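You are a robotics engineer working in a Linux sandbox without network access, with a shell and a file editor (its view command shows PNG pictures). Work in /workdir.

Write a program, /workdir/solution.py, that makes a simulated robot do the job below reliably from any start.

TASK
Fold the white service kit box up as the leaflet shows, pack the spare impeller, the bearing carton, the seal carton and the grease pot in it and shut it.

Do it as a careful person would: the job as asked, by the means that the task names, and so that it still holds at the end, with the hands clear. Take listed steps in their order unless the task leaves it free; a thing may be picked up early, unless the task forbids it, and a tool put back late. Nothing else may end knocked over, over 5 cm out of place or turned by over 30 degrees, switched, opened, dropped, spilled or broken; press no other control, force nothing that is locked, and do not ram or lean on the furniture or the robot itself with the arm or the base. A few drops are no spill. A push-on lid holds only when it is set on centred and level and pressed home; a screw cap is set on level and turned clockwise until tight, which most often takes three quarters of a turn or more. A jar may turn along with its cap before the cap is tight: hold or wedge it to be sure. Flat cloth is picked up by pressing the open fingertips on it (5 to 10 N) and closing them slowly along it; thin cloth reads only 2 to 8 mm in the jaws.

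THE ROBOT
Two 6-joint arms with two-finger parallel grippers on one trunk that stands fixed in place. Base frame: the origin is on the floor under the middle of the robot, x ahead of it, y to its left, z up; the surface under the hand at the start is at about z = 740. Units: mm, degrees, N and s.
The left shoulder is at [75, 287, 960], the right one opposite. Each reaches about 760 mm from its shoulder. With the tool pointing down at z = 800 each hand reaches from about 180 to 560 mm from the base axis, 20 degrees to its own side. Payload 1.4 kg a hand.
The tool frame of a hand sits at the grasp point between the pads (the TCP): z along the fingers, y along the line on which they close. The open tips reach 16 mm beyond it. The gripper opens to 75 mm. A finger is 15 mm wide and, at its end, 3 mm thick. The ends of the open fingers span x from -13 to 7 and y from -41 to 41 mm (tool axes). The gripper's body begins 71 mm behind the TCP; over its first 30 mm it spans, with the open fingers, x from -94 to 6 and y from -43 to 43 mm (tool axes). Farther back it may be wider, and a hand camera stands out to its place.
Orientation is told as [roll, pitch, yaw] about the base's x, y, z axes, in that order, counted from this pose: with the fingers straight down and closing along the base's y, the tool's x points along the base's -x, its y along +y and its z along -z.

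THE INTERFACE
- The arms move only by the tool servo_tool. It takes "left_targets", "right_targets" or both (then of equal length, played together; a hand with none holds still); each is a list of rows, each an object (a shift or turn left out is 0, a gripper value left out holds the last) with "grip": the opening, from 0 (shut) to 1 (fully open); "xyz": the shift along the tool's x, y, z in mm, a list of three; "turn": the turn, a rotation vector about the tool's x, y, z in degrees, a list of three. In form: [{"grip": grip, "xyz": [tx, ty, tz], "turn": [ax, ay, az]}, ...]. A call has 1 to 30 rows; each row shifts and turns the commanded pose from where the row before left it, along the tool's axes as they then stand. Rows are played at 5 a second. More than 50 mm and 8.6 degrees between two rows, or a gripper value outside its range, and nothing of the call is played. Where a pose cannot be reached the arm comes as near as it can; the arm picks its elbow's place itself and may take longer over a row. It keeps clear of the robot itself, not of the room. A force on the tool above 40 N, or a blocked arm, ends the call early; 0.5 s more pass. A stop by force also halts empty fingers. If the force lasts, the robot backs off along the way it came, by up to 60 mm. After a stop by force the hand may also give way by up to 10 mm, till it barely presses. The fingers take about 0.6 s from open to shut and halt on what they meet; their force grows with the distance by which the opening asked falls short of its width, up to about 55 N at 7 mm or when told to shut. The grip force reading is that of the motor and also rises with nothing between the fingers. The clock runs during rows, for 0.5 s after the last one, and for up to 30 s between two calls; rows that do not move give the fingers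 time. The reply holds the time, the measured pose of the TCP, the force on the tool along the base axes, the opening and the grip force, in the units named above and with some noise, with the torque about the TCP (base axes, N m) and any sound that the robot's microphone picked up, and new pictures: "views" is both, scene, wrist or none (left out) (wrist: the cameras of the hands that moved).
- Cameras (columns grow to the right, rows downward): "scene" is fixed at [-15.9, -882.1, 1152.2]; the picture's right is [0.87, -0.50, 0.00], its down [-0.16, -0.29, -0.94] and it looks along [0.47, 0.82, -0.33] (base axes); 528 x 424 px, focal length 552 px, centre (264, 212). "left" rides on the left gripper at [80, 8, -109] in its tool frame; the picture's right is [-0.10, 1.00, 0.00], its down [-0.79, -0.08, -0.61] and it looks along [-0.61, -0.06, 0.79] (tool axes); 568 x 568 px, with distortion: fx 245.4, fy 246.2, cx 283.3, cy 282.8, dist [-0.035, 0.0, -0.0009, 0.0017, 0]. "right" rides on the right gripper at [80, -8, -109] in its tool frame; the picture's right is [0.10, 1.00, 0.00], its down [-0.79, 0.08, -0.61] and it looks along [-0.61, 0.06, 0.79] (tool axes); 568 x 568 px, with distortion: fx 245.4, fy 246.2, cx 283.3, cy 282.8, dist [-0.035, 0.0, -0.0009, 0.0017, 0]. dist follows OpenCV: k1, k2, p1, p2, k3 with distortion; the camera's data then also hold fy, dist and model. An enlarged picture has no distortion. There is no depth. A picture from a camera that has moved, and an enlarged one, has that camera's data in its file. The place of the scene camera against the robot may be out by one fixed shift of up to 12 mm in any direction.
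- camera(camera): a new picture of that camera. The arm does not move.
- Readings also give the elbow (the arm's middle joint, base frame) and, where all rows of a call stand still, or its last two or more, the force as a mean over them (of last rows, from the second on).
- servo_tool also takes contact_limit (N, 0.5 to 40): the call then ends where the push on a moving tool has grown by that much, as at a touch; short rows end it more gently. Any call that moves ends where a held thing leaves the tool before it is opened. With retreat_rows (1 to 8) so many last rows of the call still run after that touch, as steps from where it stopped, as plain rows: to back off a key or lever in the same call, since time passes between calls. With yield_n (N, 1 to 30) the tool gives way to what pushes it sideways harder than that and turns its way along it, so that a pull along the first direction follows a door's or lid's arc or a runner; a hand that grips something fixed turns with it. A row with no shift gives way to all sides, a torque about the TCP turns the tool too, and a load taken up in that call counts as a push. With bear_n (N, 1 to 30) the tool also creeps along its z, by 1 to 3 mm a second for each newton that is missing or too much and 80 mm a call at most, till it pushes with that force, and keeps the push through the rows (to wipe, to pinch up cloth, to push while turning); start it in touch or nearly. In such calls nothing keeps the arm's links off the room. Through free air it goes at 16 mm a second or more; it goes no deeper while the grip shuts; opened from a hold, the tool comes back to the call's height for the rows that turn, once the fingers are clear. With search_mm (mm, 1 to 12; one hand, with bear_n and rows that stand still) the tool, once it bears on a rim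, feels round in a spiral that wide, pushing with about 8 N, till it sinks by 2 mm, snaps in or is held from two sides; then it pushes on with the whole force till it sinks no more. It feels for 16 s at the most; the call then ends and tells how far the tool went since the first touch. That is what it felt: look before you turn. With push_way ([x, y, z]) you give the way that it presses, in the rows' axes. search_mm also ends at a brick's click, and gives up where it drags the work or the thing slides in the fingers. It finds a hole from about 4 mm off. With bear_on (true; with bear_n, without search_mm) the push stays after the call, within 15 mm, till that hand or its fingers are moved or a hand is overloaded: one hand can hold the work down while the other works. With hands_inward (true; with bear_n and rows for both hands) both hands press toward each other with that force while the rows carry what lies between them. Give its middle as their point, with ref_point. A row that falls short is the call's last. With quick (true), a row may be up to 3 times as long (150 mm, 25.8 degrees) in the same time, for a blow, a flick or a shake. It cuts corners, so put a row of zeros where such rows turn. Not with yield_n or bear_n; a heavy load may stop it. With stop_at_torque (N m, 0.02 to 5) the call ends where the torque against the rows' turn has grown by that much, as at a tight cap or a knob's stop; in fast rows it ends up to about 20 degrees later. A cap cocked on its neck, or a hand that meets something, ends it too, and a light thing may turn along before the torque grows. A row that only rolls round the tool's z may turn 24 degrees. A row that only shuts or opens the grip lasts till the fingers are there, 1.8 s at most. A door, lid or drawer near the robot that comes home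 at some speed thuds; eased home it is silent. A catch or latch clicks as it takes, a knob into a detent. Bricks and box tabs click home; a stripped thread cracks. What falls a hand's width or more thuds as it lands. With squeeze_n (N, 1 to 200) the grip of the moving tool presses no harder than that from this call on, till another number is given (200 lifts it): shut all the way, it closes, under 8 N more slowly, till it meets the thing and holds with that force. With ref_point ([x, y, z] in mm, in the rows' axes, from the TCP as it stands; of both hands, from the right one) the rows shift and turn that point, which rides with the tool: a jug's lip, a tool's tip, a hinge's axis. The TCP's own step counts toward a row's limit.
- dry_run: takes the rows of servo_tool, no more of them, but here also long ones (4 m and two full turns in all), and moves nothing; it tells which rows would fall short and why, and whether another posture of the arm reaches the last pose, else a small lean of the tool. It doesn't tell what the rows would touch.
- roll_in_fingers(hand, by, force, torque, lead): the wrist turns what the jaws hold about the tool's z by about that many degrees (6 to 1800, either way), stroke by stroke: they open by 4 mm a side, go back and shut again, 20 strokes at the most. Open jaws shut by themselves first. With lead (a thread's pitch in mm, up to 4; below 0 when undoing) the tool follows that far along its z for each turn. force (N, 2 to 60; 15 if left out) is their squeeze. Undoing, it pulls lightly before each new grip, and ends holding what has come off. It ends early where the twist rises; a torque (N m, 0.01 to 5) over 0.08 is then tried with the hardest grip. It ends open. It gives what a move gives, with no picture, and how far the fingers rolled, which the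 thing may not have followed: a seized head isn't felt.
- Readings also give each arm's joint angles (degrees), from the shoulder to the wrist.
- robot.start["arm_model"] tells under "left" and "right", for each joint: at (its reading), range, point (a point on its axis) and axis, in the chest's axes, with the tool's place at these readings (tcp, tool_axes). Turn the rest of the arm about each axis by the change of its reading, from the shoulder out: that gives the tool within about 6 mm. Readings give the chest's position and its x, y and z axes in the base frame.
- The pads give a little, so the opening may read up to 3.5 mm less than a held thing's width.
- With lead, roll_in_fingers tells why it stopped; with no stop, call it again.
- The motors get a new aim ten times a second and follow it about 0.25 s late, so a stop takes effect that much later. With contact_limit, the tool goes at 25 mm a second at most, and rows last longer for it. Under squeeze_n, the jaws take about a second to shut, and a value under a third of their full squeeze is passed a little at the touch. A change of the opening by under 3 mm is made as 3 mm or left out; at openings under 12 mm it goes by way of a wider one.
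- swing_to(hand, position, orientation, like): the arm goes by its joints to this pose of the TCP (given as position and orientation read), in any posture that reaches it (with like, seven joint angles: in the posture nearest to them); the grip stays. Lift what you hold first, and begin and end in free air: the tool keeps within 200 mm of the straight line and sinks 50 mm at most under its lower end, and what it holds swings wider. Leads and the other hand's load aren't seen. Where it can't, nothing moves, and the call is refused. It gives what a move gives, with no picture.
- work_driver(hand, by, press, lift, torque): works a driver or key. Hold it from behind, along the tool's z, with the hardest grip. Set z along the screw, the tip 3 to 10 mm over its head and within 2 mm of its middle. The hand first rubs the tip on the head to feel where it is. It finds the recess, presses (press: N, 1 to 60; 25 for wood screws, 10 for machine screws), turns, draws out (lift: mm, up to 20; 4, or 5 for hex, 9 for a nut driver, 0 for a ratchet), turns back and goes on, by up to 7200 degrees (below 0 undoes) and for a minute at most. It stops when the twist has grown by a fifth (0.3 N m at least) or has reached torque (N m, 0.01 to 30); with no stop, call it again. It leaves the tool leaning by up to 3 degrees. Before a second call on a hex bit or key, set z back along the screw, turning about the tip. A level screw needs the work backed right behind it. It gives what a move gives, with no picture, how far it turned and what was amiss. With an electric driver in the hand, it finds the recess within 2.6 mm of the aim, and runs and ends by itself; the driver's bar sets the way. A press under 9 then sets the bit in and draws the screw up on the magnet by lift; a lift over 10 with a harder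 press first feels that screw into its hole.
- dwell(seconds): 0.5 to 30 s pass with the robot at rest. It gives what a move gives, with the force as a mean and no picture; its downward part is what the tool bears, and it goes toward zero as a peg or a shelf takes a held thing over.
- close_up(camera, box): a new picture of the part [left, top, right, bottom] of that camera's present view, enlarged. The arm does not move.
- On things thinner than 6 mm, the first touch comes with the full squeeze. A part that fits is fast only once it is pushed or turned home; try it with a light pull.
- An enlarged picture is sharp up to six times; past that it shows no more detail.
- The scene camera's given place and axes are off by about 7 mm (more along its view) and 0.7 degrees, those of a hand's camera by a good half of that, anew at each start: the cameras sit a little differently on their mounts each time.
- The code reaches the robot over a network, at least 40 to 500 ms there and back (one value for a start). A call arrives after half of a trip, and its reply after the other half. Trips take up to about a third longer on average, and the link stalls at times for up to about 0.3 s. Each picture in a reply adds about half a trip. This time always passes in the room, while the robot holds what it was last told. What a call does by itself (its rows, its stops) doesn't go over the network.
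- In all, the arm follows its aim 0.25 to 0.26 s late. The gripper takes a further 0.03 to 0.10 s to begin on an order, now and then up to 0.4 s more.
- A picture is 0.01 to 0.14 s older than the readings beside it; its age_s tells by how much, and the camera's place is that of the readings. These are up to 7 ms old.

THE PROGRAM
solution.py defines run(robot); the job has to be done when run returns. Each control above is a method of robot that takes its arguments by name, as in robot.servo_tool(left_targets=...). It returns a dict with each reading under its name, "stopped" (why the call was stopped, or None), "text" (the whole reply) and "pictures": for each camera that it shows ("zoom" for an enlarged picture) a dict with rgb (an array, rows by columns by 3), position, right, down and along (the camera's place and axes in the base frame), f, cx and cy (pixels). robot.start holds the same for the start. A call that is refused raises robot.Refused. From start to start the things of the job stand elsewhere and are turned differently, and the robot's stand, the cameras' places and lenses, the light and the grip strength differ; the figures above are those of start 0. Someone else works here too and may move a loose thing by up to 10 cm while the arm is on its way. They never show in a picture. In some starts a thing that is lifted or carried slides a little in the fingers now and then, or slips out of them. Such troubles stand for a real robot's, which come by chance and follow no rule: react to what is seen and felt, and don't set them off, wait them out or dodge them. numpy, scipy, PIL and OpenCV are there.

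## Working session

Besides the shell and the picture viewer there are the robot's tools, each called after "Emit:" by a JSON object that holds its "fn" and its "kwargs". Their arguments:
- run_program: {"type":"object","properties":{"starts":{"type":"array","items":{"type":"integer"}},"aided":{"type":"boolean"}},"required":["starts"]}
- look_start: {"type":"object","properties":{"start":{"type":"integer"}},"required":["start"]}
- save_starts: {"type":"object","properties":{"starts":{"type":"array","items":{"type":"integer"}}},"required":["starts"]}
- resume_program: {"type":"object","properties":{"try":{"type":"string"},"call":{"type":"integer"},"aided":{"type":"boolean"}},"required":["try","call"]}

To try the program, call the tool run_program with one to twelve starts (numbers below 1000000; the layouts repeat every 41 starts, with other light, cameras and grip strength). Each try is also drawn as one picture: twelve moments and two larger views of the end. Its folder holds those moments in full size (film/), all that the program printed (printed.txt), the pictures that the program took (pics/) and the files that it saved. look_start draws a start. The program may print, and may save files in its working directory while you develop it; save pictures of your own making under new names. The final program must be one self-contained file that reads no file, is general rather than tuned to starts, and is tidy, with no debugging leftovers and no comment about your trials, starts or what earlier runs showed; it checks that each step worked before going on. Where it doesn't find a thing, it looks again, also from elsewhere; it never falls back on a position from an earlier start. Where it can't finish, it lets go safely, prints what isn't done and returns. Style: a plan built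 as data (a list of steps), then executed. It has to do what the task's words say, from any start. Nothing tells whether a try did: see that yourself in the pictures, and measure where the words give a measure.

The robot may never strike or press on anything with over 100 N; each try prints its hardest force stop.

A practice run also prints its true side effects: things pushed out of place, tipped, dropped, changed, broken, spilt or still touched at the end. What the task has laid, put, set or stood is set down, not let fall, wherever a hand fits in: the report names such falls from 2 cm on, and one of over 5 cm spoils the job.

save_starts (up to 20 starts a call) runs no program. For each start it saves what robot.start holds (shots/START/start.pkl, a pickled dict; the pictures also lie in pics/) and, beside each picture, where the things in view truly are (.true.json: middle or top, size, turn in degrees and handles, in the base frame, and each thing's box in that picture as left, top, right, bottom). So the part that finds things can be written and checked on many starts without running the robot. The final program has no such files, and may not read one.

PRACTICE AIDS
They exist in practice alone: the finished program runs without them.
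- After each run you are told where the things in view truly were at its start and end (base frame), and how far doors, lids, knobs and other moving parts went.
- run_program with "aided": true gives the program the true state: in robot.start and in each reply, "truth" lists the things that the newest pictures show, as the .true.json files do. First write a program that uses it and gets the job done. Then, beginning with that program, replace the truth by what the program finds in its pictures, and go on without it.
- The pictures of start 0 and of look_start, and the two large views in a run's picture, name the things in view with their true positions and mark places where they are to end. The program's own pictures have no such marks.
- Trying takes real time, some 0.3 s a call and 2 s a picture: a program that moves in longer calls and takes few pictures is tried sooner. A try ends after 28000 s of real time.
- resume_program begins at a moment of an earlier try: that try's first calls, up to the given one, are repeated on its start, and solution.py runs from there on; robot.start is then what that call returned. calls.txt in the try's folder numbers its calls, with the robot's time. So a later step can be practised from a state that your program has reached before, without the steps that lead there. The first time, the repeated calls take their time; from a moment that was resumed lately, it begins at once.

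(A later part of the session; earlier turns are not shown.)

```bash
cd /workdir; cat src/p5_packing.py; cat src/p6_plan.py
```

```text
# --------------------------------------------------------------------------- keeping track of things

def survey(rig):
    """Find the blank, the bench and the items, and learn the errors of the arms and cameras."""
    views = list(rig.first.values())
    find_blank(rig, views)
    rig.bench = find_bench(views, rig.box)
    for hand in HANDS:
        s, middle, fingers = side_of(hand), rig.box.point([0, 30, 0]), []
        out = unit((middle - shoulder(hand)) * [1, 1, 0])
        near = middle - out * max((middle - shoulder(hand)) @ out - 400, 30) + 110 * Z
        aims = [Aim(np.array([350, -380.0 * s, 950]), turn(Z, -5 * s) @ DOWN @ turn(Y, -25), FULL_OPENING)]
        for heading, pitch, roll, back in ((0, 10, 0, 40), (-60, 25, 20, -10), (60, 25, -25, 20), (0, 40, 0, 30), (80, 15, 25, -20)):
            axes = turn(cross(out, Z), pitch) @ turn(out, roll * s) @ tool_axes(-Z, turn(Z, heading * s) @ -out)
            aims.append(Aim(near - out * back, axes, FULL_OPENING))
        for aim in aims:
            if min(rig.margins(hand, [aim], rig.box).values()) > 3:
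                rig.approach(hand, aim)
                fingers.append(rig.view(hand, FINGER_WINDOW))
                views.append(rig.view(hand))
                rig.belief.see_box(views[-1])
        rig.park(hand)
        rig.belief.see_fingers(fingers + [rig.view(hand, FINGER_WINDOW)])
    views += look_round(rig)
    for view in views:
        view.eye, view.axes = rig.belief.camera(*view.source, rig.belief.x)
    rig.bench = find_bench(views, rig.box)
    spot_items(rig, views)


def find_blank(rig, views):
    """Try the flat blank either way round; if neither fits, look from the watch posts too."""
    for _ in range(2):
        fits = []
        for yaw in (0, 180):
            belief = deepcopy(rig.belief)
            belief.x[PLACE] = next(find_box(views, Box((420, 0, yaw), 0 * rig.box.angles), np.arange(yaw - 90, yaw + 90, 6)))
            belief.nudged(15, 3)
            fits.append((sum(belief.see_box(copy(view)) or 0 for view in views) / len(views), belief))
        share, belief = max(fits, key=lambda fit: fit[0])
        rig.belief.x[PLACE] = belief.x[PLACE]
        if share > 0.55:
            rig.belief = belief
            for view in views:
                view.eye, view.axes = belief.camera(*view.source, belief.x)
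            return
        rig.bench = find_bench(views, rig.box)
        views = look_round(rig)
    raise Trouble("the blank was not found")


def park_both(rig, ahead=0):
    for hand in sorted(HANDS, key=lambda hand: -rig.aim[hand].p[2]):
        rig.park(hand, ahead)


def look_round(rig, ahead=0):
    """Whole pictures from both watch posts and from the fixed camera."""
    park_both(rig, ahead)
    return [rig.view(camera) for camera in (*HANDS, "scene")]


def inspect(rig, likely):
    """Measure the box from both watch posts; `likely` gives the creases that may have moved and their likely angles."""
    former = deepcopy(rig.belief)
    for name, angle in likely.items():
        rig.belief.expect(name, angle, 20)
    rig.belief.nudged(5, 2)
    try:
        rig.belief = measure_box(rig, former.box, list(likely))
    except Trouble:
        rig.belief = former
        raise
    for item in rig.items:
        if item.inside is not None:
            item.place = rig.box.point(item.inside)


def box_guesses(rig):
    """Places at which the box may lie: where it should, then farther and farther afield, at last as seen from elsewhere."""
    box = rig.box
    yield box.place
    for reach, count, ahead in ((60, 1, 0), (220, 3, 0), (220, 3, 100)):
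        places = find_box(look_round(rig, ahead), box, box.place[2] + np.arange(-1, 1.01, 20 / reach) * reach / 4, reach)
        yield from islice((place for place in places if rig.bench.leaflet_room(Box(place, box.angles).corners()).min() > -20), count)


def measure_box(rig, before, unsure):
    """The belief that fits the box best; the longer it has been sought, the less is asked of the fit."""
    park_both(rig)
    best = 0.0, None
    for k, place in enumerate(box_guesses(rig)):
        belief = deepcopy(rig.belief)
        belief.x[PLACE] = place
        corners = np.r_[belief.box.corners(), Box(place, before.angles).corners()]
        views = [rig.close_view(hand, corners, 20) for hand in HANDS]
        best = max(best, fit_box(belief, views, before, unsure), key=lambda fit: fit[0])
        if best[0] > 0.7 - 0.03 * k:
            return best[1]
    raise Trouble("the box can't be made out")


def fit_box(belief, views, before, unsure):
    """Find the box's place by its sure parts, then the unsure creases; returns the share of rim found and the belief.

    If that moves the box, the creases are sought once more from its new place."""
    for _ in range(3):
        trial = deepcopy(belief)
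        if unsure:
            rough = deepcopy(belief)
            for view in views:
                rough.see_box(view, unsure)
            box = rough.box
            box = find_shape(views, [box, box.folded({name: before.angle(name) for name in unsure})], unsure)
            trial.x[PLACE] = box.place
            for name in unsure:
                trial.expect(name, box.angle(name), 2)
        start = trial.box
        share = np.mean([trial.see_box(view) or 0 for view in views])
        if norm(trial.box.corners(["base"]) - start.corners(["base"])).max() < 3:
            break
        belief.x[PLACE] = trial.x[PLACE]
    return share, trial


def spot_items(rig, views):
    """Find the items that are lost, or whose places these views show bare."""
    for item in rig.items:
        if item.place is None or (bare_table(views, item.top(0.5)).mean() > 0.7
                                  and max(view.at(view.mask(item.colour), item.top(0.5)).mean() for view in views) < 0.2):
            place = find_item(views, item, rig.bench, rig.box)
            if place is not None:
                item.settle(place + Z * CARD * (rig.box.distances(place[None] + CARD * Z).min() < 2), rig.box)


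def search(rig, item):
    """Look for a lost item from one place after another."""
    views = look_round(rig)
    posts = [(hand, x, y, heading) for x, y, heading in ((350, 380, 5), (400, 130, -30), (300, 450, 40)) for hand in HANDS]
    for hand, x, y, heading in posts:
        spot_items(rig, views)
        if item.place is not None:
            return
        s = side_of(hand)
        with suppress(Trouble):
            rig.approach(hand, Aim(np.array([x, -s * y, 960.0]), turn(Z, -s * heading) @ DOWN @ turn(Y, -20), FULL_OPENING))
            views.append(rig.view(hand))
    raise Trouble(f"the {item.name} was not found")


# --------------------------------------------------------------------------- handling the items

SLOTS = list(product((-44, 44), (-32, 30)))     # where the items go: clear of the wings and the flap


def gripping(item, place, heading, pitch, opening, **rest):
    """The fingertips stand on either side of an item, level with its underside."""
    axes = turn(Z, heading) @ DOWN @ turn(Y, -pitch)
    return Aim(place, axes, opening, np.array([lowest_x(axes), 0, TIP]), item=item, **rest)


def taking(item):
    def path(box, heading, pitch):
        low = gripping(item, item.place, heading, pitch, FULL_OPENING)
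        return [low.backed(55).shifted(-12 * low.axes[:, 0]), low.shifted(28 * Z), low]
    return path


def setting(item):
    def path(box, spot, heading, pitch):
        low = gripping(item, np.array(spot), heading, pitch, item.width, bite=12)
        loose = replace(low, opening=min(item.width + 14, FULL_OPENING), bite=0)
        height = 40 + 40 * (spot[2] > TABLE + 1)
        return [low.shifted(height * Z), low, loose, loose.shifted(height * Z)]
    return path


def sight_item(rig, hand, item):
    """Measure an item's place in a close picture; returns by how much it was off, or None if it doesn't lie there."""
    view = rig.close_view(hand, item.corners(), 45)
    seen = fit_item(view, item)
    if seen is None:
        if item.missed and (standing := fit_item(view, replace(item, on_edge=True))):
            return item.settle(topple(rig, standing), rig.box)
        if item.inside is not None and view.at(view.mask("card") & ~view.mask(item.colour), item.top(0.5)).mean() < 0.5:
            return 0        # the tray hides a part of it
        return item.lose()
    shift, turned = seen.place - item.place, item.square * ((seen.yaw - item.yaw + 45) % 90 - 45)
    item.settle(seen.place, rig.box)
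    item.yaw += turned
    return norm(shift) + abs(turned) / 2


def topple(rig, item):
    """Ease an item that stands on its edge over onto its face; returns where it comes to lie."""
    def landing(yaw):
        return item.place + turn(Z, yaw) @ Y * (item.width + item.height) / 2

    def path(box, yaw, heading, pitch):
        way, top = turn(Z, yaw) @ Y, gripping(item, item.place + (item.width - 9) * Z, heading, pitch, 0)
        return [top.shifted(way * by + height * Z) for by, height in ((-35, 40), (-35, 0), (item.height, 0), (item.height, 40))]

    yaws = [yaw for yaw in (item.yaw, item.yaw + 180) if landing(yaw)[0] > rig.bench.edge + 15]
    hand, way = rig.choose(path, product(yaws, range(0, 360, 45), (0, 20, 40)))
    aims = path(rig.box, *way)
    rig.approach(hand, aims[0])
    rig.go(hand, *aims[1:], step=6)
    return landing(way[0])


def plan_shift(rig, item, spots, headings, pitches):
    """The hand, and its ways to take an item and to set it down; a carton is best taken square on."""
    options = []
    for skews in ((0,), (-12, 12), (-24, 24)) if item.square else ((-30, 0, 30),):
        grips = [item.yaw + quarter + skew for quarter in range(0, 360, 90) for skew in skews]
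        for hand, pitch in product(HANDS, pitches):
            takes = rig.rank(taking(item), product(grips, [pitch]), [hand])
            sets = takes and rig.rank(setting(item), product(spots, headings, [pitch]), [hand])
            if sets:
                score = soft_min([takes[0].score, sets[0].score, 14]) - abs(pitch) / 15 - item.square * skews[-1] / 3
                options.append((score, hand, takes[0].way, sets[0].way))
    if not options:
        raise OutOfReach(f"the {item.name} can't be reached")
    return max(options, key=lambda option: option[0])[1:]


def check_grip(rig, hand, item):
    if abs(rig.opening(hand) - item.width) > 8:
        raise Trouble(f"the {item.name} is not in the fingers")


def shift_item(rig, item, spots, headings, pitches):
    """Take an item and set it down at one of these spots."""
    for _ in range(7):
        if item.place is None:
            search(rig, item)
        hand, (heading, pitch), (spot, *way) = plan_shift(rig, item, spots, headings, pitches)
        rig.approach(hand, taking(item)(rig.box, heading, pitch)[0])
        yaw, off = item.yaw, sight_item(rig, hand, item)
        if off is not None and off < 9:
            break
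    else:
        raise Trouble(f"the {item.name} can't be made out")
    _, over, low = taking(item)(rig.box, heading + item.yaw - yaw, pitch)
    rig.go(hand, over, step=15, rest=1)
    rig.go(hand, low.shifted(4 * Z), replace(low, force=-1.5 * Z), step=6, rest=1)
    rise = rig.where(hand)[2] - low.p[2]
    if rise > 13:
        raise Trouble(f"a finger landed on the {item.name}")
    low = low.shifted(max(rise + 0.5, 0) * Z)
    rig.go(hand, low, rest=1)
    rig.held[hand] = held = replace(low, opening=item.width, bite=12)
    rig.go(hand, held, rest=5, squeeze_n=20)
    rig.go(hand, held.shifted(40 * Z), step=10, rest=1)
    check_grip(rig, hand, item)
    box, spot = rig.box, np.array(spot)
    rig.approach(hand, setting(item)(box, spot, *way)[0])
    check_grip(rig, hand, item)
    if spot[2] > TABLE + 1:
        rig.look(hand)
        spot = rig.box.point(box.local(spot))
    set_down(rig, hand, spot, *way)


def set_down(rig, hand, spot, heading, pitch):
    """Lower the held item until it bears on what is under it, then let go."""
    item = rig.held[hand].item
    above, low, loose, clear = setting(item)(rig.box, spot, heading, pitch)
    rig.go(hand, above, low.shifted(12 * Z), step=10, rest=1)
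    rig.go(hand, replace(low, force=-3 * Z), step=4, rest=2)
    rise = max(rig.where(hand)[2] - low.p[2], 0) * Z
    rig.go(hand, low.shifted(rise), rest=1)
    rig.go(hand, loose.shifted(rise), rest=3, squeeze_n=200)
    del rig.held[hand]
    item.settle(low.p, rig.box)
    item.yaw, item.missed = heading, ()
    rig.go(hand, clear, step=12, rest=1)
    sight_item(rig, hand, item)


def set_aside(rig, item, places):
    """Put an item on a bare spot that the box, at any of these places, leaves free."""
    spots = rig.bench.spots
    others = [thing.distances(spots) - 75 for thing in rig.items if thing is not item and thing.place is not None]
    free = np.min([Box(place, rig.box.angles).distances(spots).min(0) - 115 for place in places] + others, 0) > 0
    spots = spots[free & (abs(spots[:, 1]) > 380) & (spots[:, 1] * item.place[1] > 0)]
    spots = spots[np.argsort(norm(abs(spots[:, :2]) - [380, 450]))[:4]]
    shift_item(rig, item, list(map(tuple, spots)), range(-90, 91, 30), (-18, 0, 15, 30, 45))


def rake(rig, item, distance=130):
    """Draw an item nearer that lies too far for a grip: the arm reaches out flat and the fingertips press on its top."""
    def path(box, heading, dip, roll):
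        out = turn(Z, heading) @ X
        axes = tool_axes(out * cosd(dip) - Z * sind(dip), -Z) @ turn(Z, roll)
        top = Aim(item.place + item.height * Z + 5 * out, axes, 0, np.array([lowest_x(axes), 0, TIP]), -3.5 * Z - 1.2 * out, item=item)
        drawn = top.shifted(-distance * out)
        return [top.eased().shifted(40 * Z - 30 * out), top, drawn, drawn.eased().shifted(50 * Z)]

    hand, way = rig.choose(path, product(range(-30, 31, 10), (20, 27, 35), (-90, -75, -60, 60, 75, 90)))
    rig.approach(hand, path(rig.box, *way)[0])
    if sight_item(rig, hand, item) is None:
        raise Trouble(f"the {item.name} can't be made out")
    _, top, drawn, clear = path(rig.box, *way)
    rig.land({hand: top})
    start = rig.where(hand)
    rig.go(hand, drawn, step=8, rest=2)
    item.place = item.place + (rig.where(hand) - start) * [1, 1, 0]
    rig.go(hand, rig.here(hand), clear, step=15)


def packed(item):
    return item.inside is not None and abs(item.inside[:2] - SLOTS).max(1).min() < 13


def pack(rig, item):
    """Put an item in a free corner of the tray, after first fetching it nearer if need be."""
    if item.place is None:
        search(rig, item)
    box = rig.box
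    spots = [box.point([*slot, CARD]) for slot in SLOTS]
    spots = [tuple(spot) for spot in spots
             if all(thing is item or thing.place is None or thing.distances(spot) > item.width / 2 + 3 for thing in rig.items)]
    own_row = [spot for spot in spots if (spot[1] - box.origin[1]) * item.place[1] > 0]
    for choice in (own_row, spots):
        with suppress(OutOfReach):
            return shift_item(rig, item, choice, box.place[2] + np.arange(0, 360, 90 if item.square else 30), (0, 15))
    for fetch in (partial(set_aside, places=[box.place]), rake):
        with suppress(OutOfReach):
            return fetch(rig, item)
    item.lose()
    raise Trouble(f"the {item.name} is out of reach")


# --------------------------------------------------------------------------- the plan

@dataclass
class Step:
    """One piece of the job, tried until it is seen to be done."""
    name: str
    action: callable
    arguments: tuple
    stance: tuple               # where the box had best lie for it: x, y, yaw
    likely: dict                # the creases that it moves, and where they should come to rest (None: as they are)
    done: callable
    tries: int = 6
    afresh: tuple = ()          # earlier steps that are gone over again when it fails


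def at_least(*bounds, leeway=0):
    """A check that creases, given as pairs of name and angle, have reached these angles, less the leeway for each try made."""
    return lambda rig: all(rig.box.angle(name) >= angle - leeway * min(rig.attempt, 3) for name, angle in bounds)


def lid_is_home(rig):
    """The back wall stands, the lid lies level with the rim or lower, and the flap doesn't stick out."""
    back, lid, flap = (rig.box.angle(name) for name in ("back wall", "lid", "flap"))
    return back >= 84 and back + lid >= 177 and flap >= 35


def make_plan(rig):
    """The leaflet's steps, the packing and the shutting, for the way round that the blank lies."""
    lid_on_right = cosd(rig.box.place[2]) < 0
    near, far = ("right", "left") if lid_on_right else ("left", "right")

    def stance(x, y, yaw=180, inland=75):
        x = max(x, rig.bench.edge + inland)
        return (x, y, yaw) if lid_on_right else (x, -y, 180 - yaw)

    def fold(side, place):
        ears = {side.replace("side", ear): -4 for ear in ("front ear", "back ear")}
        return Step(f"fold the {side} up", fold_over, (side, 149), place, {side: 85, **ears}, at_least((side, 81), leeway=2))

    near_side, far_side = near + " side", far + " side"
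    close, roomy, middle, turned = stance(364, 30, inland=48), stance(420, 35, inland=125), stance(385, 25, inland=60), stance(415, -20, 160)
    _, place = find_stance(imagined(rig, rig.box.folded({near_side: 10})), fold(near_side, roomy))
    roomy = roomy if place is None else tuple(place)
    plan = [Step(f"lift the {near_side}", lift_edge, (near_side,), roomy, {near_side: 9}, at_least((near_side, 6.5)), tries=12),
            fold(near_side, roomy),
            Step(f"lift the {far_side}", tip_up, (far_side, 42), close, {far_side: 18}, at_least((far_side, 6.5))),
            fold(far_side, close)]
    for end, side in product(("front", "back"), (far, near)):
        ear = f"{side} {end} ear"
        plan.append(Step(f"fold the {ear} in", twist_ear, (ear,), middle, {ear: 92, side + " side": 85}, at_least((ear, 86), leeway=3)))
    plan += [
        Step("lift the front wall", raise_edge, ("front wall", 50, "inner wall", 7), middle,
             {"front wall": 22, "wall top": 2, "inner wall": 2}, at_least(("front wall", 8))),
        Step("roll the front wall into its slots", roll_front, (), middle,
             {"front wall": 90, "wall top": 81, "inner wall": 98, near_side: 89, far_side: 89}, at_least(("front wall", 84))),
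        Step("lift the back wall", tip_up, ("back wall", 58), turned, {"back wall": 22, "lid": 0}, at_least(("back wall", 12))),
        Step("fold the back wall up", swing_lid, (), turned, {"back wall": 48, "lid": 42}, at_least(("back wall", 36), ("lid", 25), leeway=2))]
    giving, last = {"back wall": None, "lid": None}, stance(382, 20, 184)
    for wing, place in ((far + " wing", stance(400, -12, 134)), (near + " wing", stance(408, -5, 150))):
        plan.append(Step(f"fold the {wing} in", twist_wing, (wing,), place, {wing: 89, "flap": None, **giving}, at_least((wing, 83), leeway=4)))
    plan.append(Step("fold the flap in", twist_flap, (), stance(390, 45, 208), {"flap": 55, **giving}, at_least(("flap", 46), leeway=2)))
    shut = Step("shut the lid", shut_lid, (), last, {"back wall": 89, "lid": 90, "flap": 84}, lid_is_home, afresh=tuple(plan[-3:]))
    plan.append(Step("set the tray square", take_stance, (shut,), None, {}, partial(ready_for, shut)))
    for item in rig.items:
        plan.append(Step(f"pack the {item.name}", pack, (item,), None, {}, lambda rig, item=item: packed(item), tries=9))
    return plan + [shut]


def box_room(rig, place, likely={}):
    """How far the box at a place keeps from the leaflet and, with its raised parts, from the robot's platform."""
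    corners = Box(place, rig.box.angles).folded({name: angle for name, angle in likely.items() if angle is not None}).corners()
    points = np.r_[corners, (corners + np.roll(corners, 1, 0)) / 2]
    return min(rig.bench.leaflet_room(points).min(), points[points[:, 2] > TABLE + 25, 0].min(initial=np.inf) - PLATFORM)


def way_is_free(rig, change):
    least = min(box_room(rig, rig.box.place) - 2, 6)
    return all(box_room(rig, rig.box.place + change * share) > least for share in np.linspace(0.15, 1.05, 7))


def imagined(rig, box):
    """A double of the rig for thinking steps through with the box like this."""
    double = copy(rig)
    double.belief, double.rehearsing = deepcopy(rig.belief), True
    double.belief.x[PLACE], double.belief.x[ANGLES] = box.place, box.angles
    return double


def margin_at(rig, place, step):
    """The least margin that a step would have with the box at that place."""
    try:
        step.action(imagined(rig, Box(place, rig.box.angles)), *step.arguments)
    except Rehearsed as rehearsed:
        return min(rehearsed.args[0], (box_room(rig, place) - 8) / 3, (box_room(rig, place, step.likely) - 8) / 3)
    except OutOfReach:
        return -np.inf


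STANCE_SPREAD = np.array([12, 35, 7.0])     # x, y and yaw: how far the box may lie from a stance
AMPLE = 3.0                                 # a margin that allows for the box lying a little off


def off_stance(rig, place):
    return abs(change_to(rig.box, place) / STANCE_SPREAD).max()


def find_stance(rig, step):
    """The margin and the place, as near to a step's stance as can be, at which the box has room and the arms can do it."""
    if off_stance(rig, step.stance) < 1 and (margin := margin_at(rig, rig.box.place, step)) > AMPLE - 2:
        return margin, rig.box.place
    offsets = sorted(grid(range(-5, 6), range(-4, 5), range(-4, 5)).reshape(-1, 3), key=norm)
    places = (place for place in step.stance + offsets * STANCE_SPREAD
              if place[0] > rig.bench.edge + 42 and min(box_room(rig, place), box_room(rig, place, step.likely)) > 8)
    best = -np.inf, None
    for k, place in enumerate(sorted(islice(places, 200), key=lambda place: not way_is_free(rig, change_to(rig.box, place)))):
        best = max(best, (margin_at(rig, place, step), place), key=lambda entry: entry[0])
        if best[0] > max(AMPLE - k / 15, rig.spare):
            break
    return best


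def lies_well(rig, step, margin, goal, moves):
    """Whether the box is near enough to the goal found for a step; the more moves it has had, the less is asked."""
    off = off_stance(rig, goal)
    return off < 0.25 or (off < 0.8 + 0.3 * moves and margin_at(rig, rig.box.place, step) > min(margin, AMPLE) - 2 - moves)


def ready_for(step, rig):
    margin, goal = find_stance(rig, step)
    return goal is not None and lies_well(rig, step, margin, goal, 2 * rig.attempt)


def make_room(rig, places):
    """Set aside the items that the box would come near at any of these places."""
    spot_items(rig, look_round(rig))
    for item in rig.items:
        if item.place is None:
            search(rig, item)
        if item.inside is None and min(Box(place, rig.box.angles).distances(item.place[None]).min() for place in places) < 75:
            set_aside(rig, item, places)


def move_box(rig, goal):
    """Bring the box toward a goal: in one go if it can be, else as far as the leaflet and the arms allow."""
    start, change = rig.box.place, change_to(rig.box, goal)
    make_room(rig, [start + change * share for share in np.linspace(0, 1, 6)])
    for part in ((1, 1, 1), (0.5, 0.5, 0.5), (1, 1, 0), (0, 0, 1), (0, 1, 0), (1, 0, 0), (0.25, 0.25, 0.25)):
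        if abs(change * part / STANCE_SPREAD).max() > 0.25 and way_is_free(rig, change * part):
            for action in (carry, drag)[:1 + (rig.box.angle("back wall") < 5 and rig.box.angle("front wall") < 5)]:
                with suppress(OutOfReach):
                    return action(rig, start + change * part)
    raise Trouble("the box can't be moved to where it is needed")


def take_stance(rig, step):
    """Move the box until the step can be done where it lies."""
    margin, goal = find_stance(rig, step)
    if goal is None:
        raise Trouble("there is no place for the box at which that can be done")
    for moves in range(6):
        if lies_well(rig, step, margin, goal, moves):
            return
        move_box(rig, goal)
        inspect(rig, dict.fromkeys(("back wall", "lid") if rig.box.angle("back wall") > 10 else ()))


def let_go(rig):
    """After trouble: take the load off the hands, set down what is held, open and draw back."""
    working = [hand for hand in HANDS if norm(rig.aim[hand].tcp - watch_post(hand).tcp) > 25]
    if working:
        with suppress(Trouble):
            rig.move({hand: [rig.here(hand)] for hand in working})
    for hand, held in list(rig.held.items()):
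        with suppress(Trouble):
            if rig.opening(hand) > held.opening - 15:
                rig.travel(hand, held.shifted(40 * Z))
                set_down(rig, hand, held.p, atand(-held.axes[0, 1], held.axes[1, 1]), np.degrees(np.arcsin(-held.axes[2, 0])))
        if rig.held.pop(hand, None):
            held.item.lose()
    for hand in sorted(working, key=lambda hand: -rig.where(hand)[2]):
        loose = replace(rig.here(hand), opening=min(rig.opening(hand) + 14, FULL_OPENING), bite=0)
        escapes = [[loose.backed(25), loose.backed(45).shifted(15 * Z)], [loose.backed(12), loose.backed(12).shifted(45 * Z)],
                   [loose.shifted(15 * Z), loose.shifted(20 * Z + 40 * unit(watch_post(hand).p - loose.p))]]
        rooms = [min(rig.margins(hand, aims, rig.box)[limit].min() for limit in ("joints", "body", "leaflet")) for aims in escapes]
        with suppress(Trouble):
            rig.go(hand, loose, rest=2, squeeze_n=200)
            rig.go(hand, *escapes[np.argmax(np.minimum(rooms, -2))])


def went_well(rig, step, action, *arguments):
    """Do a part of a step; at any trouble, tell of it and let go."""
    try:
        action(rig, *arguments)
    except Trouble as trouble:
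        print(f"{step.name}: {trouble}")
        let_go(rig)
        return False
    return True


def try_once(rig, step):
    """Bring the box to where a step can be done, do the step and look at what came of it."""
    if not step.stance or went_well(rig, step, take_stance, step):
        went_well(rig, step, step.action, *step.arguments)
    if not any(went_well(rig, step, inspect, step.likely) for _ in range(3)):
        raise Trouble("the box is lost from sight")


def perform(rig, step):
    """Try a step until it is seen to be done; returns whether it is."""
    rig.caution = dict.fromkeys(rig.caution, 0)
    for rig.attempt in range(step.tries):
        if step.done(rig):
            return True
        for part in (*step.afresh * (rig.attempt % 2), step):
            try_once(rig, part)
    return step.done(rig)


def run(robot):
    rig, to_do = Rig(robot), None
    try:
        survey(rig)
        to_do = make_plan(rig)
        while to_do and perform(rig, to_do[0]):
            to_do.pop(0)
    except Exception as trouble:
        print("Giving up:", trouble)
        with suppress(Exception):
            let_go(rig)
    if to_do is None:
        print("Not done: the box is not folded, packed or shut.")
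    elif to_do:
        print("Not done:", ", ".join(step.name for step in to_do))
    else:
        print("The box is folded, packed and shut.")
```

```bash
cd /workdir; cat src/p3_motion.py
```

```text
# --------------------------------------------------------------------------- moving

LEAST_GAP = 9.0     # mm between the two arms


@dataclass
class Aim:
    """A wish for one hand: its point `at` (tool frame) is at p and exerts this force and torque."""
    p: np.ndarray
    axes: np.ndarray
    opening: float
    at: np.ndarray = field(default_factory=lambda: TIP * Z)
    force: np.ndarray = field(default_factory=lambda: np.zeros(3))
    torque: np.ndarray = field(default_factory=lambda: np.zeros(3))
    bite: float = 0.0       # the fingers are told to close this much farther than `opening`
    shape: dict = field(default_factory=dict)       # the creases' angles expected by then
    touching: tuple = ()    # the panels that the fingers may touch
    item: Item = None       # the thing that the fingers are after
    alone: bool = False     # whether the other hand has left by then

    @property
    def tcp(self):
        return self.p - apply(self.axes, self.at)

    def shifted(self, by):
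        return replace(self, p=self.p + by)

    def eased(self):
        return replace(self, force=np.zeros(3), torque=np.zeros(3))

    def backed(self, by):
        """The same pose drawn back along the fingers, without force."""
        return self.eased().shifted(-by * self.axes[:, 2])

    def toward(self, other, share):
        def mix(name):
            return getattr(self, name) + (getattr(other, name) - getattr(self, name)) * share
        axes = self.axes @ spin(rotvec(self.axes.T @ other.axes) * share)
        return Aim(mix("p"), axes, mix("opening"), mix("at"), mix("force"), mix("torque"), mix("bite"))


def other(hand):
    return HANDS[1 - HANDS.index(hand)]


def watch_post(hand, ahead=0):
    """Where a hand is clear of the work and has the whole box in view."""
    s = side_of(hand)
    return Aim(np.array([280 + ahead, -320.0 * s, 1000]), turn(Z, 15 * s) @ turn(X, 32 * s) @ DOWN @ turn(Y, -25), FULL_OPENING, 0 * Z)


def stacked(aims):
    """Many aims as one, with arrays for its numbers."""
    return Aim(*(np.array([getattr(aim, name) for aim in aims], float) for name in ("p", "axes", "opening", "at", "force", "torque")))


def soft_min(margins):
    return -6 * np.log(sum(np.exp(-np.maximum(margin, -600) / 6) for margin in margins))


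@dataclass
class Option:
    """One way to make a move, with a score that grows with its margins."""
    score: float
    margin: float
    hand: str
    way: tuple
    aims: list


class Rig:
    """The robot with what is believed about it: moves are wished in true coordinates."""

    def __init__(self, robot):
        self.robot, self.reply, self.belief = robot, robot.start, Belief()
        self.command, self.wished, self.heading, self.aim, self.grip = {}, {}, {}, {}, {}
        self.bench, self.items = None, deepcopy(KIT)
        self.held = {}          # by hand, the aim at which it took the thing that it holds
        self.rehearsing = False
        self.attempt = 0        # how often the present step has been tried before
        self.heard = ""
        self.caution = {"other arm": 0, "body": 0}      # mm kept in addition from what the robot has refused to come near
        self.adrift = set()     # hands whose commanded pose is known only roughly
        for hand in HANDS:
            self.forget_command(hand)
            self.grip[hand] = FULL_OPENING
        self.first = {}         # the cameras' first views, which tell how each sits and tints
        for camera, picture in robot.start["pictures"].items():
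            self.first[camera] = self.view(camera, picture=picture)

    @property
    def box(self):
        return self.belief.box

    @property
    def spare(self):
        """The least margin with which a way of doing a thing is taken."""
        return -2 - 0.5 * min(self.attempt, 4)

    # readings

    def read_pose(self, hand):
        angles = Rotation.from_euler("xyz", self.reply[hand + "_orientation"], degrees=True)
        return np.array(self.reply[hand + "_position"], float), angles.as_matrix() @ DOWN

    def opening(self, hand):
        return self.reply[hand + "_gripper_width"]

    def felt(self, hand):
        """The force with which the tool pushes on its surroundings."""
        return -np.array(self.reply[hand + "_wrist_force"], float)

    def link_angles(self, hand):
        """The joint readings corrected for flex and backlash."""
        q = joints_for(hand, *self.read_pose(hand))
        links, lead = chain(hand, q), joints_for(hand, *self.command[hand]) - q
        band = friction(links)
        load = weight_torque(links) - (lead - np.clip(lead, -band, band)) * STIFFNESS
        return q + FLEX * load - BACKLASH * np.clip(lead / 0.3, -1, 1)

    def pose(self, hand):
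        return self.belief.true_pose(hand, self.link_angles(hand))

    def where(self, hand, at=None):
        p, axes = self.pose(hand)
        return p + axes @ (self.aim[hand].at if at is None else at)

    def here(self, hand):
        """An aim for the pose that the hand has now, without any force."""
        return Aim(self.where(hand), self.pose(hand)[1], self.opening(hand), self.aim[hand].at, bite=self.aim[hand].bite)

    def capsules(self, hand):
        return self.belief.true_capsules(hand, self.link_angles(hand), self.opening(hand))

    # pictures

    def view(self, camera, window=None, picture=None):
        """A picture, or an enlarged part of one, with its camera's true pose."""
        if picture is None and window is None:
            picture = self.robot.camera(camera=camera)["pictures"][camera]
        elif picture is None:
            picture = self.robot.close_up(camera=camera, box=[int(c) for c in window])["pictures"]["zoom"]
        view = View(picture)
        p, axes = (np.zeros(3), np.eye(3)) if camera == "scene" else self.read_pose(camera)
        q = None if camera == "scene" else self.link_angles(camera)
        view.source = camera, q, (axes.T @ (view.eye - p), axes.T @ view.axes)
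        view.eye, view.axes = self.belief.camera(*view.source, self.belief.x)
        view.table = self.first[camera].table if camera in self.first else view.table_tints()
        view.mark_arms(np.array([self.capsules(hand) for hand in HANDS]))
        return view

    def close_view(self, camera, points, spare):
        """An enlarged picture of these points."""
        lens = copy(self.first[camera])
        lens.eye, lens.axes = self.belief.camera(camera, self.link_angles(camera) if camera in HANDS else None, lens.source[2], self.belief.x)
        return self.view(camera, lens.window(points, spare))

    def look(self, hand):
        """Refine the box's place against a hand; if it isn't made out from there, another camera has to show it in its place."""
        share = self.belief.see_box(self.view(hand))
        if share is not None and share < 0.4:
            views = (self.close_view(camera, self.box.corners(), 20) for camera in (other(hand), "scene"))
            if not any((self.belief.see_box(view) or 0) > 0.45 for view in views):
                raise Trouble("the box is not where it was")

    # commands

    def forget_command(self, hand, command=None):
        """Start afresh from where the hand is; the robot now commands this pose, or else the measured one."""
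        self.command[hand] = command or self.read_pose(hand)
        self.wished[hand], self.heading[hand] = joints_for(hand, *self.command[hand]), np.zeros(6)
        bite = self.aim[hand].bite if hand in self.aim else 0
        p, axes = self.pose(hand)
        self.aim[hand] = Aim(p + axes[:, 2] * TIP, axes, self.opening(hand), bite=bite)

    def posture(self, hand, aim):
        """The link angles for an aim, their chain, and the joint torques that its push takes."""
        q = self.belief.link_angles(hand, aim.tcp, aim.axes)
        links = chain(hand, q)
        return q, links, apply(cross(links[2], aim.p[..., None, :] - links[3]), aim.force) / 1000 + apply(links[2], aim.torque)

    def command_for(self, hand, aim):
        """The pose to command so that the soft, sticky joints bring the tool to the aim."""
        q, links, push = self.posture(hand, aim)
        self.heading[hand] = np.clip(self.heading[hand] + (q - self.wished[hand]) / 0.15, -1, 1)
        self.wished[hand] = q
        lead = friction(links) * self.heading[hand] - RESTING_BIAS + push / STIFFNESS
        q = q - FLEX * (weight_torque(links) - push) + BACKLASH * np.clip(lead / 0.3, -1, 1) + lead
        if joint_room(q) < -6:
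            raise Trouble(f"the {hand} arm can't reach {aim.p.round()}")
        return chain(hand, np.clip(q, LIMITS[:, 0] + 0.3, LIMITS[:, 1] - 0.3))[:2]

    def move(self, paths, step=10.0, swing=4.0, rest=0, rows_per_call=30, **options):
        """Lead hands through lists of aims, with at most `step` mm and `swing` degrees to a row."""
        saved = dict(self.wished), dict(self.heading)
        poses = {hand: [] for hand in paths}
        last = dict(self.aim)
        try:
            for stage in zip(*paths.values()):
                count = 1
                for hand, aim in zip(paths, stage):
                    before = last[hand]
                    count = max(count, norm(aim.tcp - before.tcp) / step, norm(aim.force - before.force) / 4,
                                norm(rotvec(before.axes.T @ aim.axes)) / swing, abs(aim.opening - before.opening) / 25)
                count = int(np.ceil(count - 1e-3))
                for hand, aim in zip(paths, stage):
                    between = [last[hand].toward(aim, k / count) for k in range(1, count + 1)]
                    poses[hand] += [(*self.command_for(hand, a), max(a.opening - a.bite, 0)) for a in between]
                    last[hand] = aim
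        except Trouble:
            self.wished, self.heading = saved
            raise
        self.aim = last
        self.play({hand: path + path[-1:] * rest for hand, path in poses.items()}, rows_per_call, **options)

    def play(self, poses, rows_per_call, persist=False, **options):
        """Send commanded poses as rows; with persist, go on when the card slips from the fingers."""
        rows, stages = {hand: [] for hand in poses}, []
        before = dict(self.command)
        for k, stage in enumerate(zip(*poses.values())):
            steps = {hand: (p - self.command[hand][0], rotvec(self.command[hand][1].T @ axes))
                     for hand, (p, axes, _) in zip(poses, stage)}
            count = int(max(max(norm(shift) / 49, norm(angle) / 8.5) for shift, angle in steps.values())) + 1
            stages += [k] * count
            for hand, (p, axes, grip) in zip(poses, stage):
                (shift, angle), now = steps[hand], self.command[hand][1]
                for _ in range(count):
                    row = {"xyz": (now.T @ shift / count).tolist(), "turn": (angle / count).tolist()}
                    if abs(grip - self.grip[hand]) > 0.05:
                        row["grip"], self.grip[hand] = float(np.clip(grip / FULL_OPENING, 0, 1)), grip
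                    rows[hand].append(row)
                    now = now @ spin(angle / count)
                self.command[hand] = p, axes
        for first in range(0, len(stages), rows_per_call):
            targets = {hand + "_targets": part[first:first + rows_per_call] for hand, part in rows.items()}
            self.reply = self.robot.servo_tool(**targets, **options)
            stop, short = self.reply["stopped"], "short" in self.reply["text"]
            self.heard += " ".join(re.findall(r"heard:.*", self.reply["text"]))
            if not stop and not short:
                continue
            self.adrift.update(HANDS if stop else poses)
            self.caution = {name: room + 8 * (name in self.reply["text"]) for name, room in self.caution.items()}
            row = re.search(r"row (\d+)", stop or self.reply["text"])
            k = stages[first + int(row.group(1)) - 1] if row else stages[first]
            if persist and "left the tool" in (stop or ""):
                count = len(poses[hand]) - k
                left = {h: poses[h][k:] if h in poses else [(*before[h], self.grip[h])] * count for h in HANDS}
                self.command = {h: self.read_pose(h) for h in HANDS}
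                self.grip.update(dict.fromkeys(poses, -1))
                return self.play(left, rows_per_call, persist - 1, **options)
            for hand in HANDS if stop else poses:
                self.forget_command(hand, None if stop else poses[hand][k - 1][:2] if k else before[hand])
                self.grip[hand] = -1
            raise Trouble(stop or "a move fell short")

    def wait(self, seconds):
        self.reply = self.robot.dwell(seconds=seconds)

    def go(self, hand, *aims, **options):
        self.move({hand: list(aims)}, **options)

    def pinch(self, hand, aim, squeeze):
        """Shut the fingers on card, wait until they are there, and feel that it is between them."""
        for rest in (3, 2, 2):
            self.go(hand, aim, rest=rest, squeeze_n=squeeze)
            if self.opening(hand) < aim.opening + 1:
                break
        if not 0.3 * aim.opening < self.opening(hand) < aim.opening + 5:
            raise Trouble("the card is not flat in the fingers")

    def track(self, hand, aims, most=30, free=np.zeros(3), **options):
        """Go from aim to aim against a load that is only roughly known, making up for what the hand was off, except along `free`."""
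        trim = np.zeros(3)
        for aim in aims:
            self.go(hand, aim.shifted(trim), **options)
            off = aim.p - self.where(hand)
            trim = trim + 0.7 * (off - free * (off @ free))
            trim *= most / max(norm(trim), most)

    def land(self, aims):
        """Set fingertips down lightly at their aims, then press where they have come to rest."""
        self.move({hand: [aim.eased().shifted(10 * Z)] for hand, aim in aims.items()}, step=15)
        self.move({hand: [replace(aim.eased(), force=-2 * Z)] for hand, aim in aims.items()}, step=4, rest=1)
        off = {hand: self.where(hand) - aim.p for hand, aim in aims.items()}
        self.move({hand: [aim.shifted(off[hand])] for hand, aim in aims.items()})
        return off

    # travel through free air

    def room(self, hand, q, opening, others, box):
        """How far the arm at these sets of angles keeps from the robot, the table, the box and the leaflet."""
        segments = arm_capsules(hand, q, opening)
        points = beads(segments)
        balls = np.min([points[..., 2] - BEAD_RADII - TABLE - 10, self.bench.leaflet_room(points) - BEAD_RADII + 20,
                        box.clearances(points, BEAD_RADII, False)], 0)
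        return np.min([body_room(segments) - self.caution["body"], arm_gaps(segments, others) - 10 - self.caution["other arm"],
                       balls.min(-1), 4 * joint_room(q) + 10], 0)

    def route(self, hand, start, goal, opening):
        """Joint angles that lead from start to goal clear of everything."""
        others, box = self.capsules(other(hand)), self.box
        ends = np.array([start, goal])
        at_ends = np.maximum(self.room(hand, ends, opening, others, box) - 2, [-np.inf, -15])

        def clear(a, b):
            q = np.linspace(a, b, int(abs(b - a).max() / 2.5) + 2)
            need = (at_ends + abs(q[:, None] - ends).max(2) * 0.6).min(1)
            return (self.room(hand, q, opening, others, box) >= np.minimum(need, 22)).all()

        def raised(q, by):
            p, axes = chain(hand, q)[:2]
            return np.clip(joints_for(hand, p + by * Z, axes), LIMITS[:, 0] + 5, LIMITS[:, 1] - 5)

        if clear(start, goal):
            return [start, goal]
        random = np.random.default_rng(0)
        for attempt in range(150):
            lift, scatter = (30, 70, 120, 180)[attempt % 4], min(attempt // 4, 6) * np.array([4, 2, 2, 4, 4, 6])
            path = [start] + [raised(q + random.normal(size=6) * scatter, lift) for q in (start, goal)] + [goal]
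            if all(clear(a, b) for a, b in zip(path, path[1:])):
                return path
        raise Trouble(f"no free way for the {hand} arm")

    def travel(self, hand, aim):
        """Go to an aim through free air."""
        offsets = self.belief.x[SLOT[hand]][:6]
        if hand in self.adrift:
            self.forget_command(hand)
            with suppress(self.robot.Refused):
                self.reply = self.robot.swing_to(hand=hand, position=self.reply[hand + "_position"],
                                                 orientation=self.reply[hand + "_orientation"])
            self.adrift.discard(hand)
        start, goal = (np.clip(self.belief.link_angles(hand, a.tcp, a.axes), *LIMITS.T) for a in (self.aim[hand], aim))
        path = self.route(hand, start + offsets, goal + offsets, aim.opening)
        aims = []
        for a, b in zip(path, path[1:]):
            count = int(abs(b - a).max() / 5) + 1
            for k in range(1, count + 1):
                p, axes = self.belief.true_pose(hand, a + (b - a) * k / count - offsets)
                aims.append(replace(aim, p=p + axes @ aim.at, axes=axes))
        self.go(hand, *aims[:-1], aims[-1].toward(aim, 1), step=45, swing=8, rest=1)

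    def park(self, hand, ahead=0):
        if norm(self.aim[hand].tcp - watch_post(hand, ahead).tcp) > 1:
            self.travel(hand, watch_post(hand, ahead))

    def approach(self, hand, aim, sweep=None):
        """Travel to an aim; the other arm first makes way if it stands in the room needed."""
        sweep = self.sweep(hand, [aim]) if sweep is None else sweep
        if arm_room(sweep, self.capsules(other(hand))) < 35:
            self.park(other(hand))
        try:
            self.travel(hand, aim)
        except Trouble:
            self.park(other(hand))
            self.travel(hand, aim)

    # choosing among the ways to do a thing

    def filled(self, hand, aim):
        """The capsules that an arm fills at these aims, both truly and as commanded."""
        q, links, push = self.posture(hand, aim)
        commanded = q + push * (FLEX + 1 / STIFFNESS) + friction(links) * np.tanh(2 * push)
        return np.array([self.belief.true_capsules(hand, q, aim.opening), arm_capsules(hand, commanded, aim.opening)]), commanded

    def sweep(self, hand, aims):
        """The capsules that an arm fills on its way through these aims."""
        steps = aims[:1]
        for a, b in zip(aims, aims[1:]):
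            count = int(max(norm(b.tcp - a.tcp) / 30, norm(rotvec(a.axes.T @ b.axes)) / 13)) + 1
            steps += [a.toward(b, k / count) for k in range(1, count + 1)]
        return self.filled(hand, stacked(steps))[0]

    def margins(self, hand, aims, box):
        """By how much each aim keeps from each limit, in about comparable units."""
        aim = stacked(aims)
        q, links, push = self.posture(hand, aim)
        segments, commanded = self.filled(hand, aim)
        points = beads(segments[0])
        shaft = apply(points - aim.tcp[:, None], aim.axes[..., 2]) < -12
        card, things, groups = np.zeros(len(aims)), np.full(len(aims), np.inf), {}
        for k, one in enumerate(aims):
            groups.setdefault((tuple(one.shape.items()), one.touching, one.item), []).append(k)
        for (shape, touching, item), group in groups.items():
            bent, ignored = box.folded(dict(shape)), ON_FINGER[:, None] & np.isin(list(INDEX), touching)
            card[group] = np.where(shaft[group], bent.clearances(points[group], BEAD_RADII, ignored), np.inf).min(1)
            if item:
                rest = [thing.distances(points[group]) - BEAD_RADII for thing in self.items if thing.name != item.name and thing.place is not None]
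                things[group] = np.min([bent.clearances(points[group], BEAD_RADII, np.arange(len(PANELS)) == 0) + 6, *rest], (0, 2))
        return {
            "joints": np.minimum(joint_room(q), joint_room(commanded)),
            "load": 40 * (1 - abs(push) / MOST_TORQUE).min(1),
            "lag": (MOST_LAG - norm(chain(hand, commanded)[0] - links[0])) / 2,
            "body": (body_room(segments).min(0) - 6 - self.caution["body"]) / 1.5,
            "leaflet": (self.bench.leaflet_room(points) - BEAD_RADII).min(1) / 1.5,
            "table": 2 * (np.where(shaft, points[..., 2] - BEAD_RADII, np.inf).min(1) - TABLE),
            "edge": np.where(aim.force[:, 2] < -9, (aim.p[:, 0] - self.bench.edge - 15) / 1.5, np.inf),
            "card": 6 + 2 * card,
            "things": 3 + things}

    def rank(self, path, ways, hands=HANDS):
        """The feasible ways to call path(box, *way), as options with the best first."""
        box, options = self.box, []
        paths = [(way, path(box, *way)) for way in ways]
        if not paths:
            return []
        whole = stacked([aim for _, aims in paths for aim in aims])
        for hand in hands:
            reach = joint_room(self.belief.link_angles(hand, whole.tcp, whole.axes)).reshape(len(paths), -1).min(1)
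            chosen = [entry for entry, room in zip(paths, reach) if room > self.spare]
            for first in range(0, len(chosen), 100):
                batch = chosen[first:first + 100]
                margins = self.margins(hand, [aim for _, aims in batch for aim in aims], box)
                least = np.reshape(list(margins.values()), (len(margins), len(batch), -1)).min(2)
                options += [Option(score, worst, hand, *entry) for score, worst, entry in zip(soft_min(least), least.min(0), batch)
                            if worst > self.spare]
        return sorted(options, key=lambda option: -option.score)

    def choose(self, path, ways):
        """The hand and the way that suit a one-handed move best."""
        options = self.rank(path, ways)
        if not options:
            raise OutOfReach("neither arm can do that where things lie")
        if self.rehearsing:
            raise Rehearsed(options[0].margin)
        return options[0].hand, options[0].way

    def choose_pair(self, path, ways, helping, helps, margin):
        """The best hand and way for a move, and the best way for the other hand to help."""
        options, helps, best = self.rank(path, ways), list(helps), (-np.inf,)
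        least = LEAST_GAP + self.caution["other arm"]
        for hand in HANDS:
            workers = [option for option in options if option.hand == hand][:24]
            helpers = self.rank(helping, helps, [other(hand)]) if workers else []
            if not helpers:
                continue
            holds, scores = stacked([helper.aims[0] for helper in helpers]), np.array([helper.score for helper in helpers])
            posts, sweeps = self.filled(other(hand), holds)[0][1], {}
            for worker in workers:
                helped = [aim for aim in worker.aims if not aim.alone]
                sweep, joint = self.sweep(hand, helped), margin(stacked(helped), holds)
                hopeful = np.flatnonzero((joint > self.spare) & (soft_min([worker.score, scores, joint]) > best[0] + 0.3))
                nearest = sweep[1, np.argsort(norm(sweep[1, :, 0, 0] - holds.p.mean(0)))[[0, sweep.shape[1] // 3]]]
                gaps = arm_gaps(posts[hopeful, None], nearest, 2 * len(FINGER)).min(1) - least
                bounds = soft_min([worker.score, scores[hopeful], joint[hopeful], gaps / 2])
                for bound, k in sorted(zip(bounds[gaps > self.spare], hopeful[gaps > self.spare]), reverse=True)[:40]:
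                    if bound < best[0] + 0.3:
                        break
                    if k not in sweeps:
                        sweeps[k] = self.sweep(other(hand), helpers[k].aims)
                    gap = arm_room(sweep, sweeps[k]) - least
                    if gap > self.spare:
                        best = max(best, (soft_min([worker.score, scores[k], joint[k], gap / 2]),
                                          min(worker.margin, helpers[k].margin, joint[k], gap / 2), hand, worker.way, helpers[k].way))
        if len(best) == 1:
            raise OutOfReach("the arms can't do that together where the box lies")
        if self.rehearsing:
            raise Rehearsed(best[1])
        return best[2:]
```

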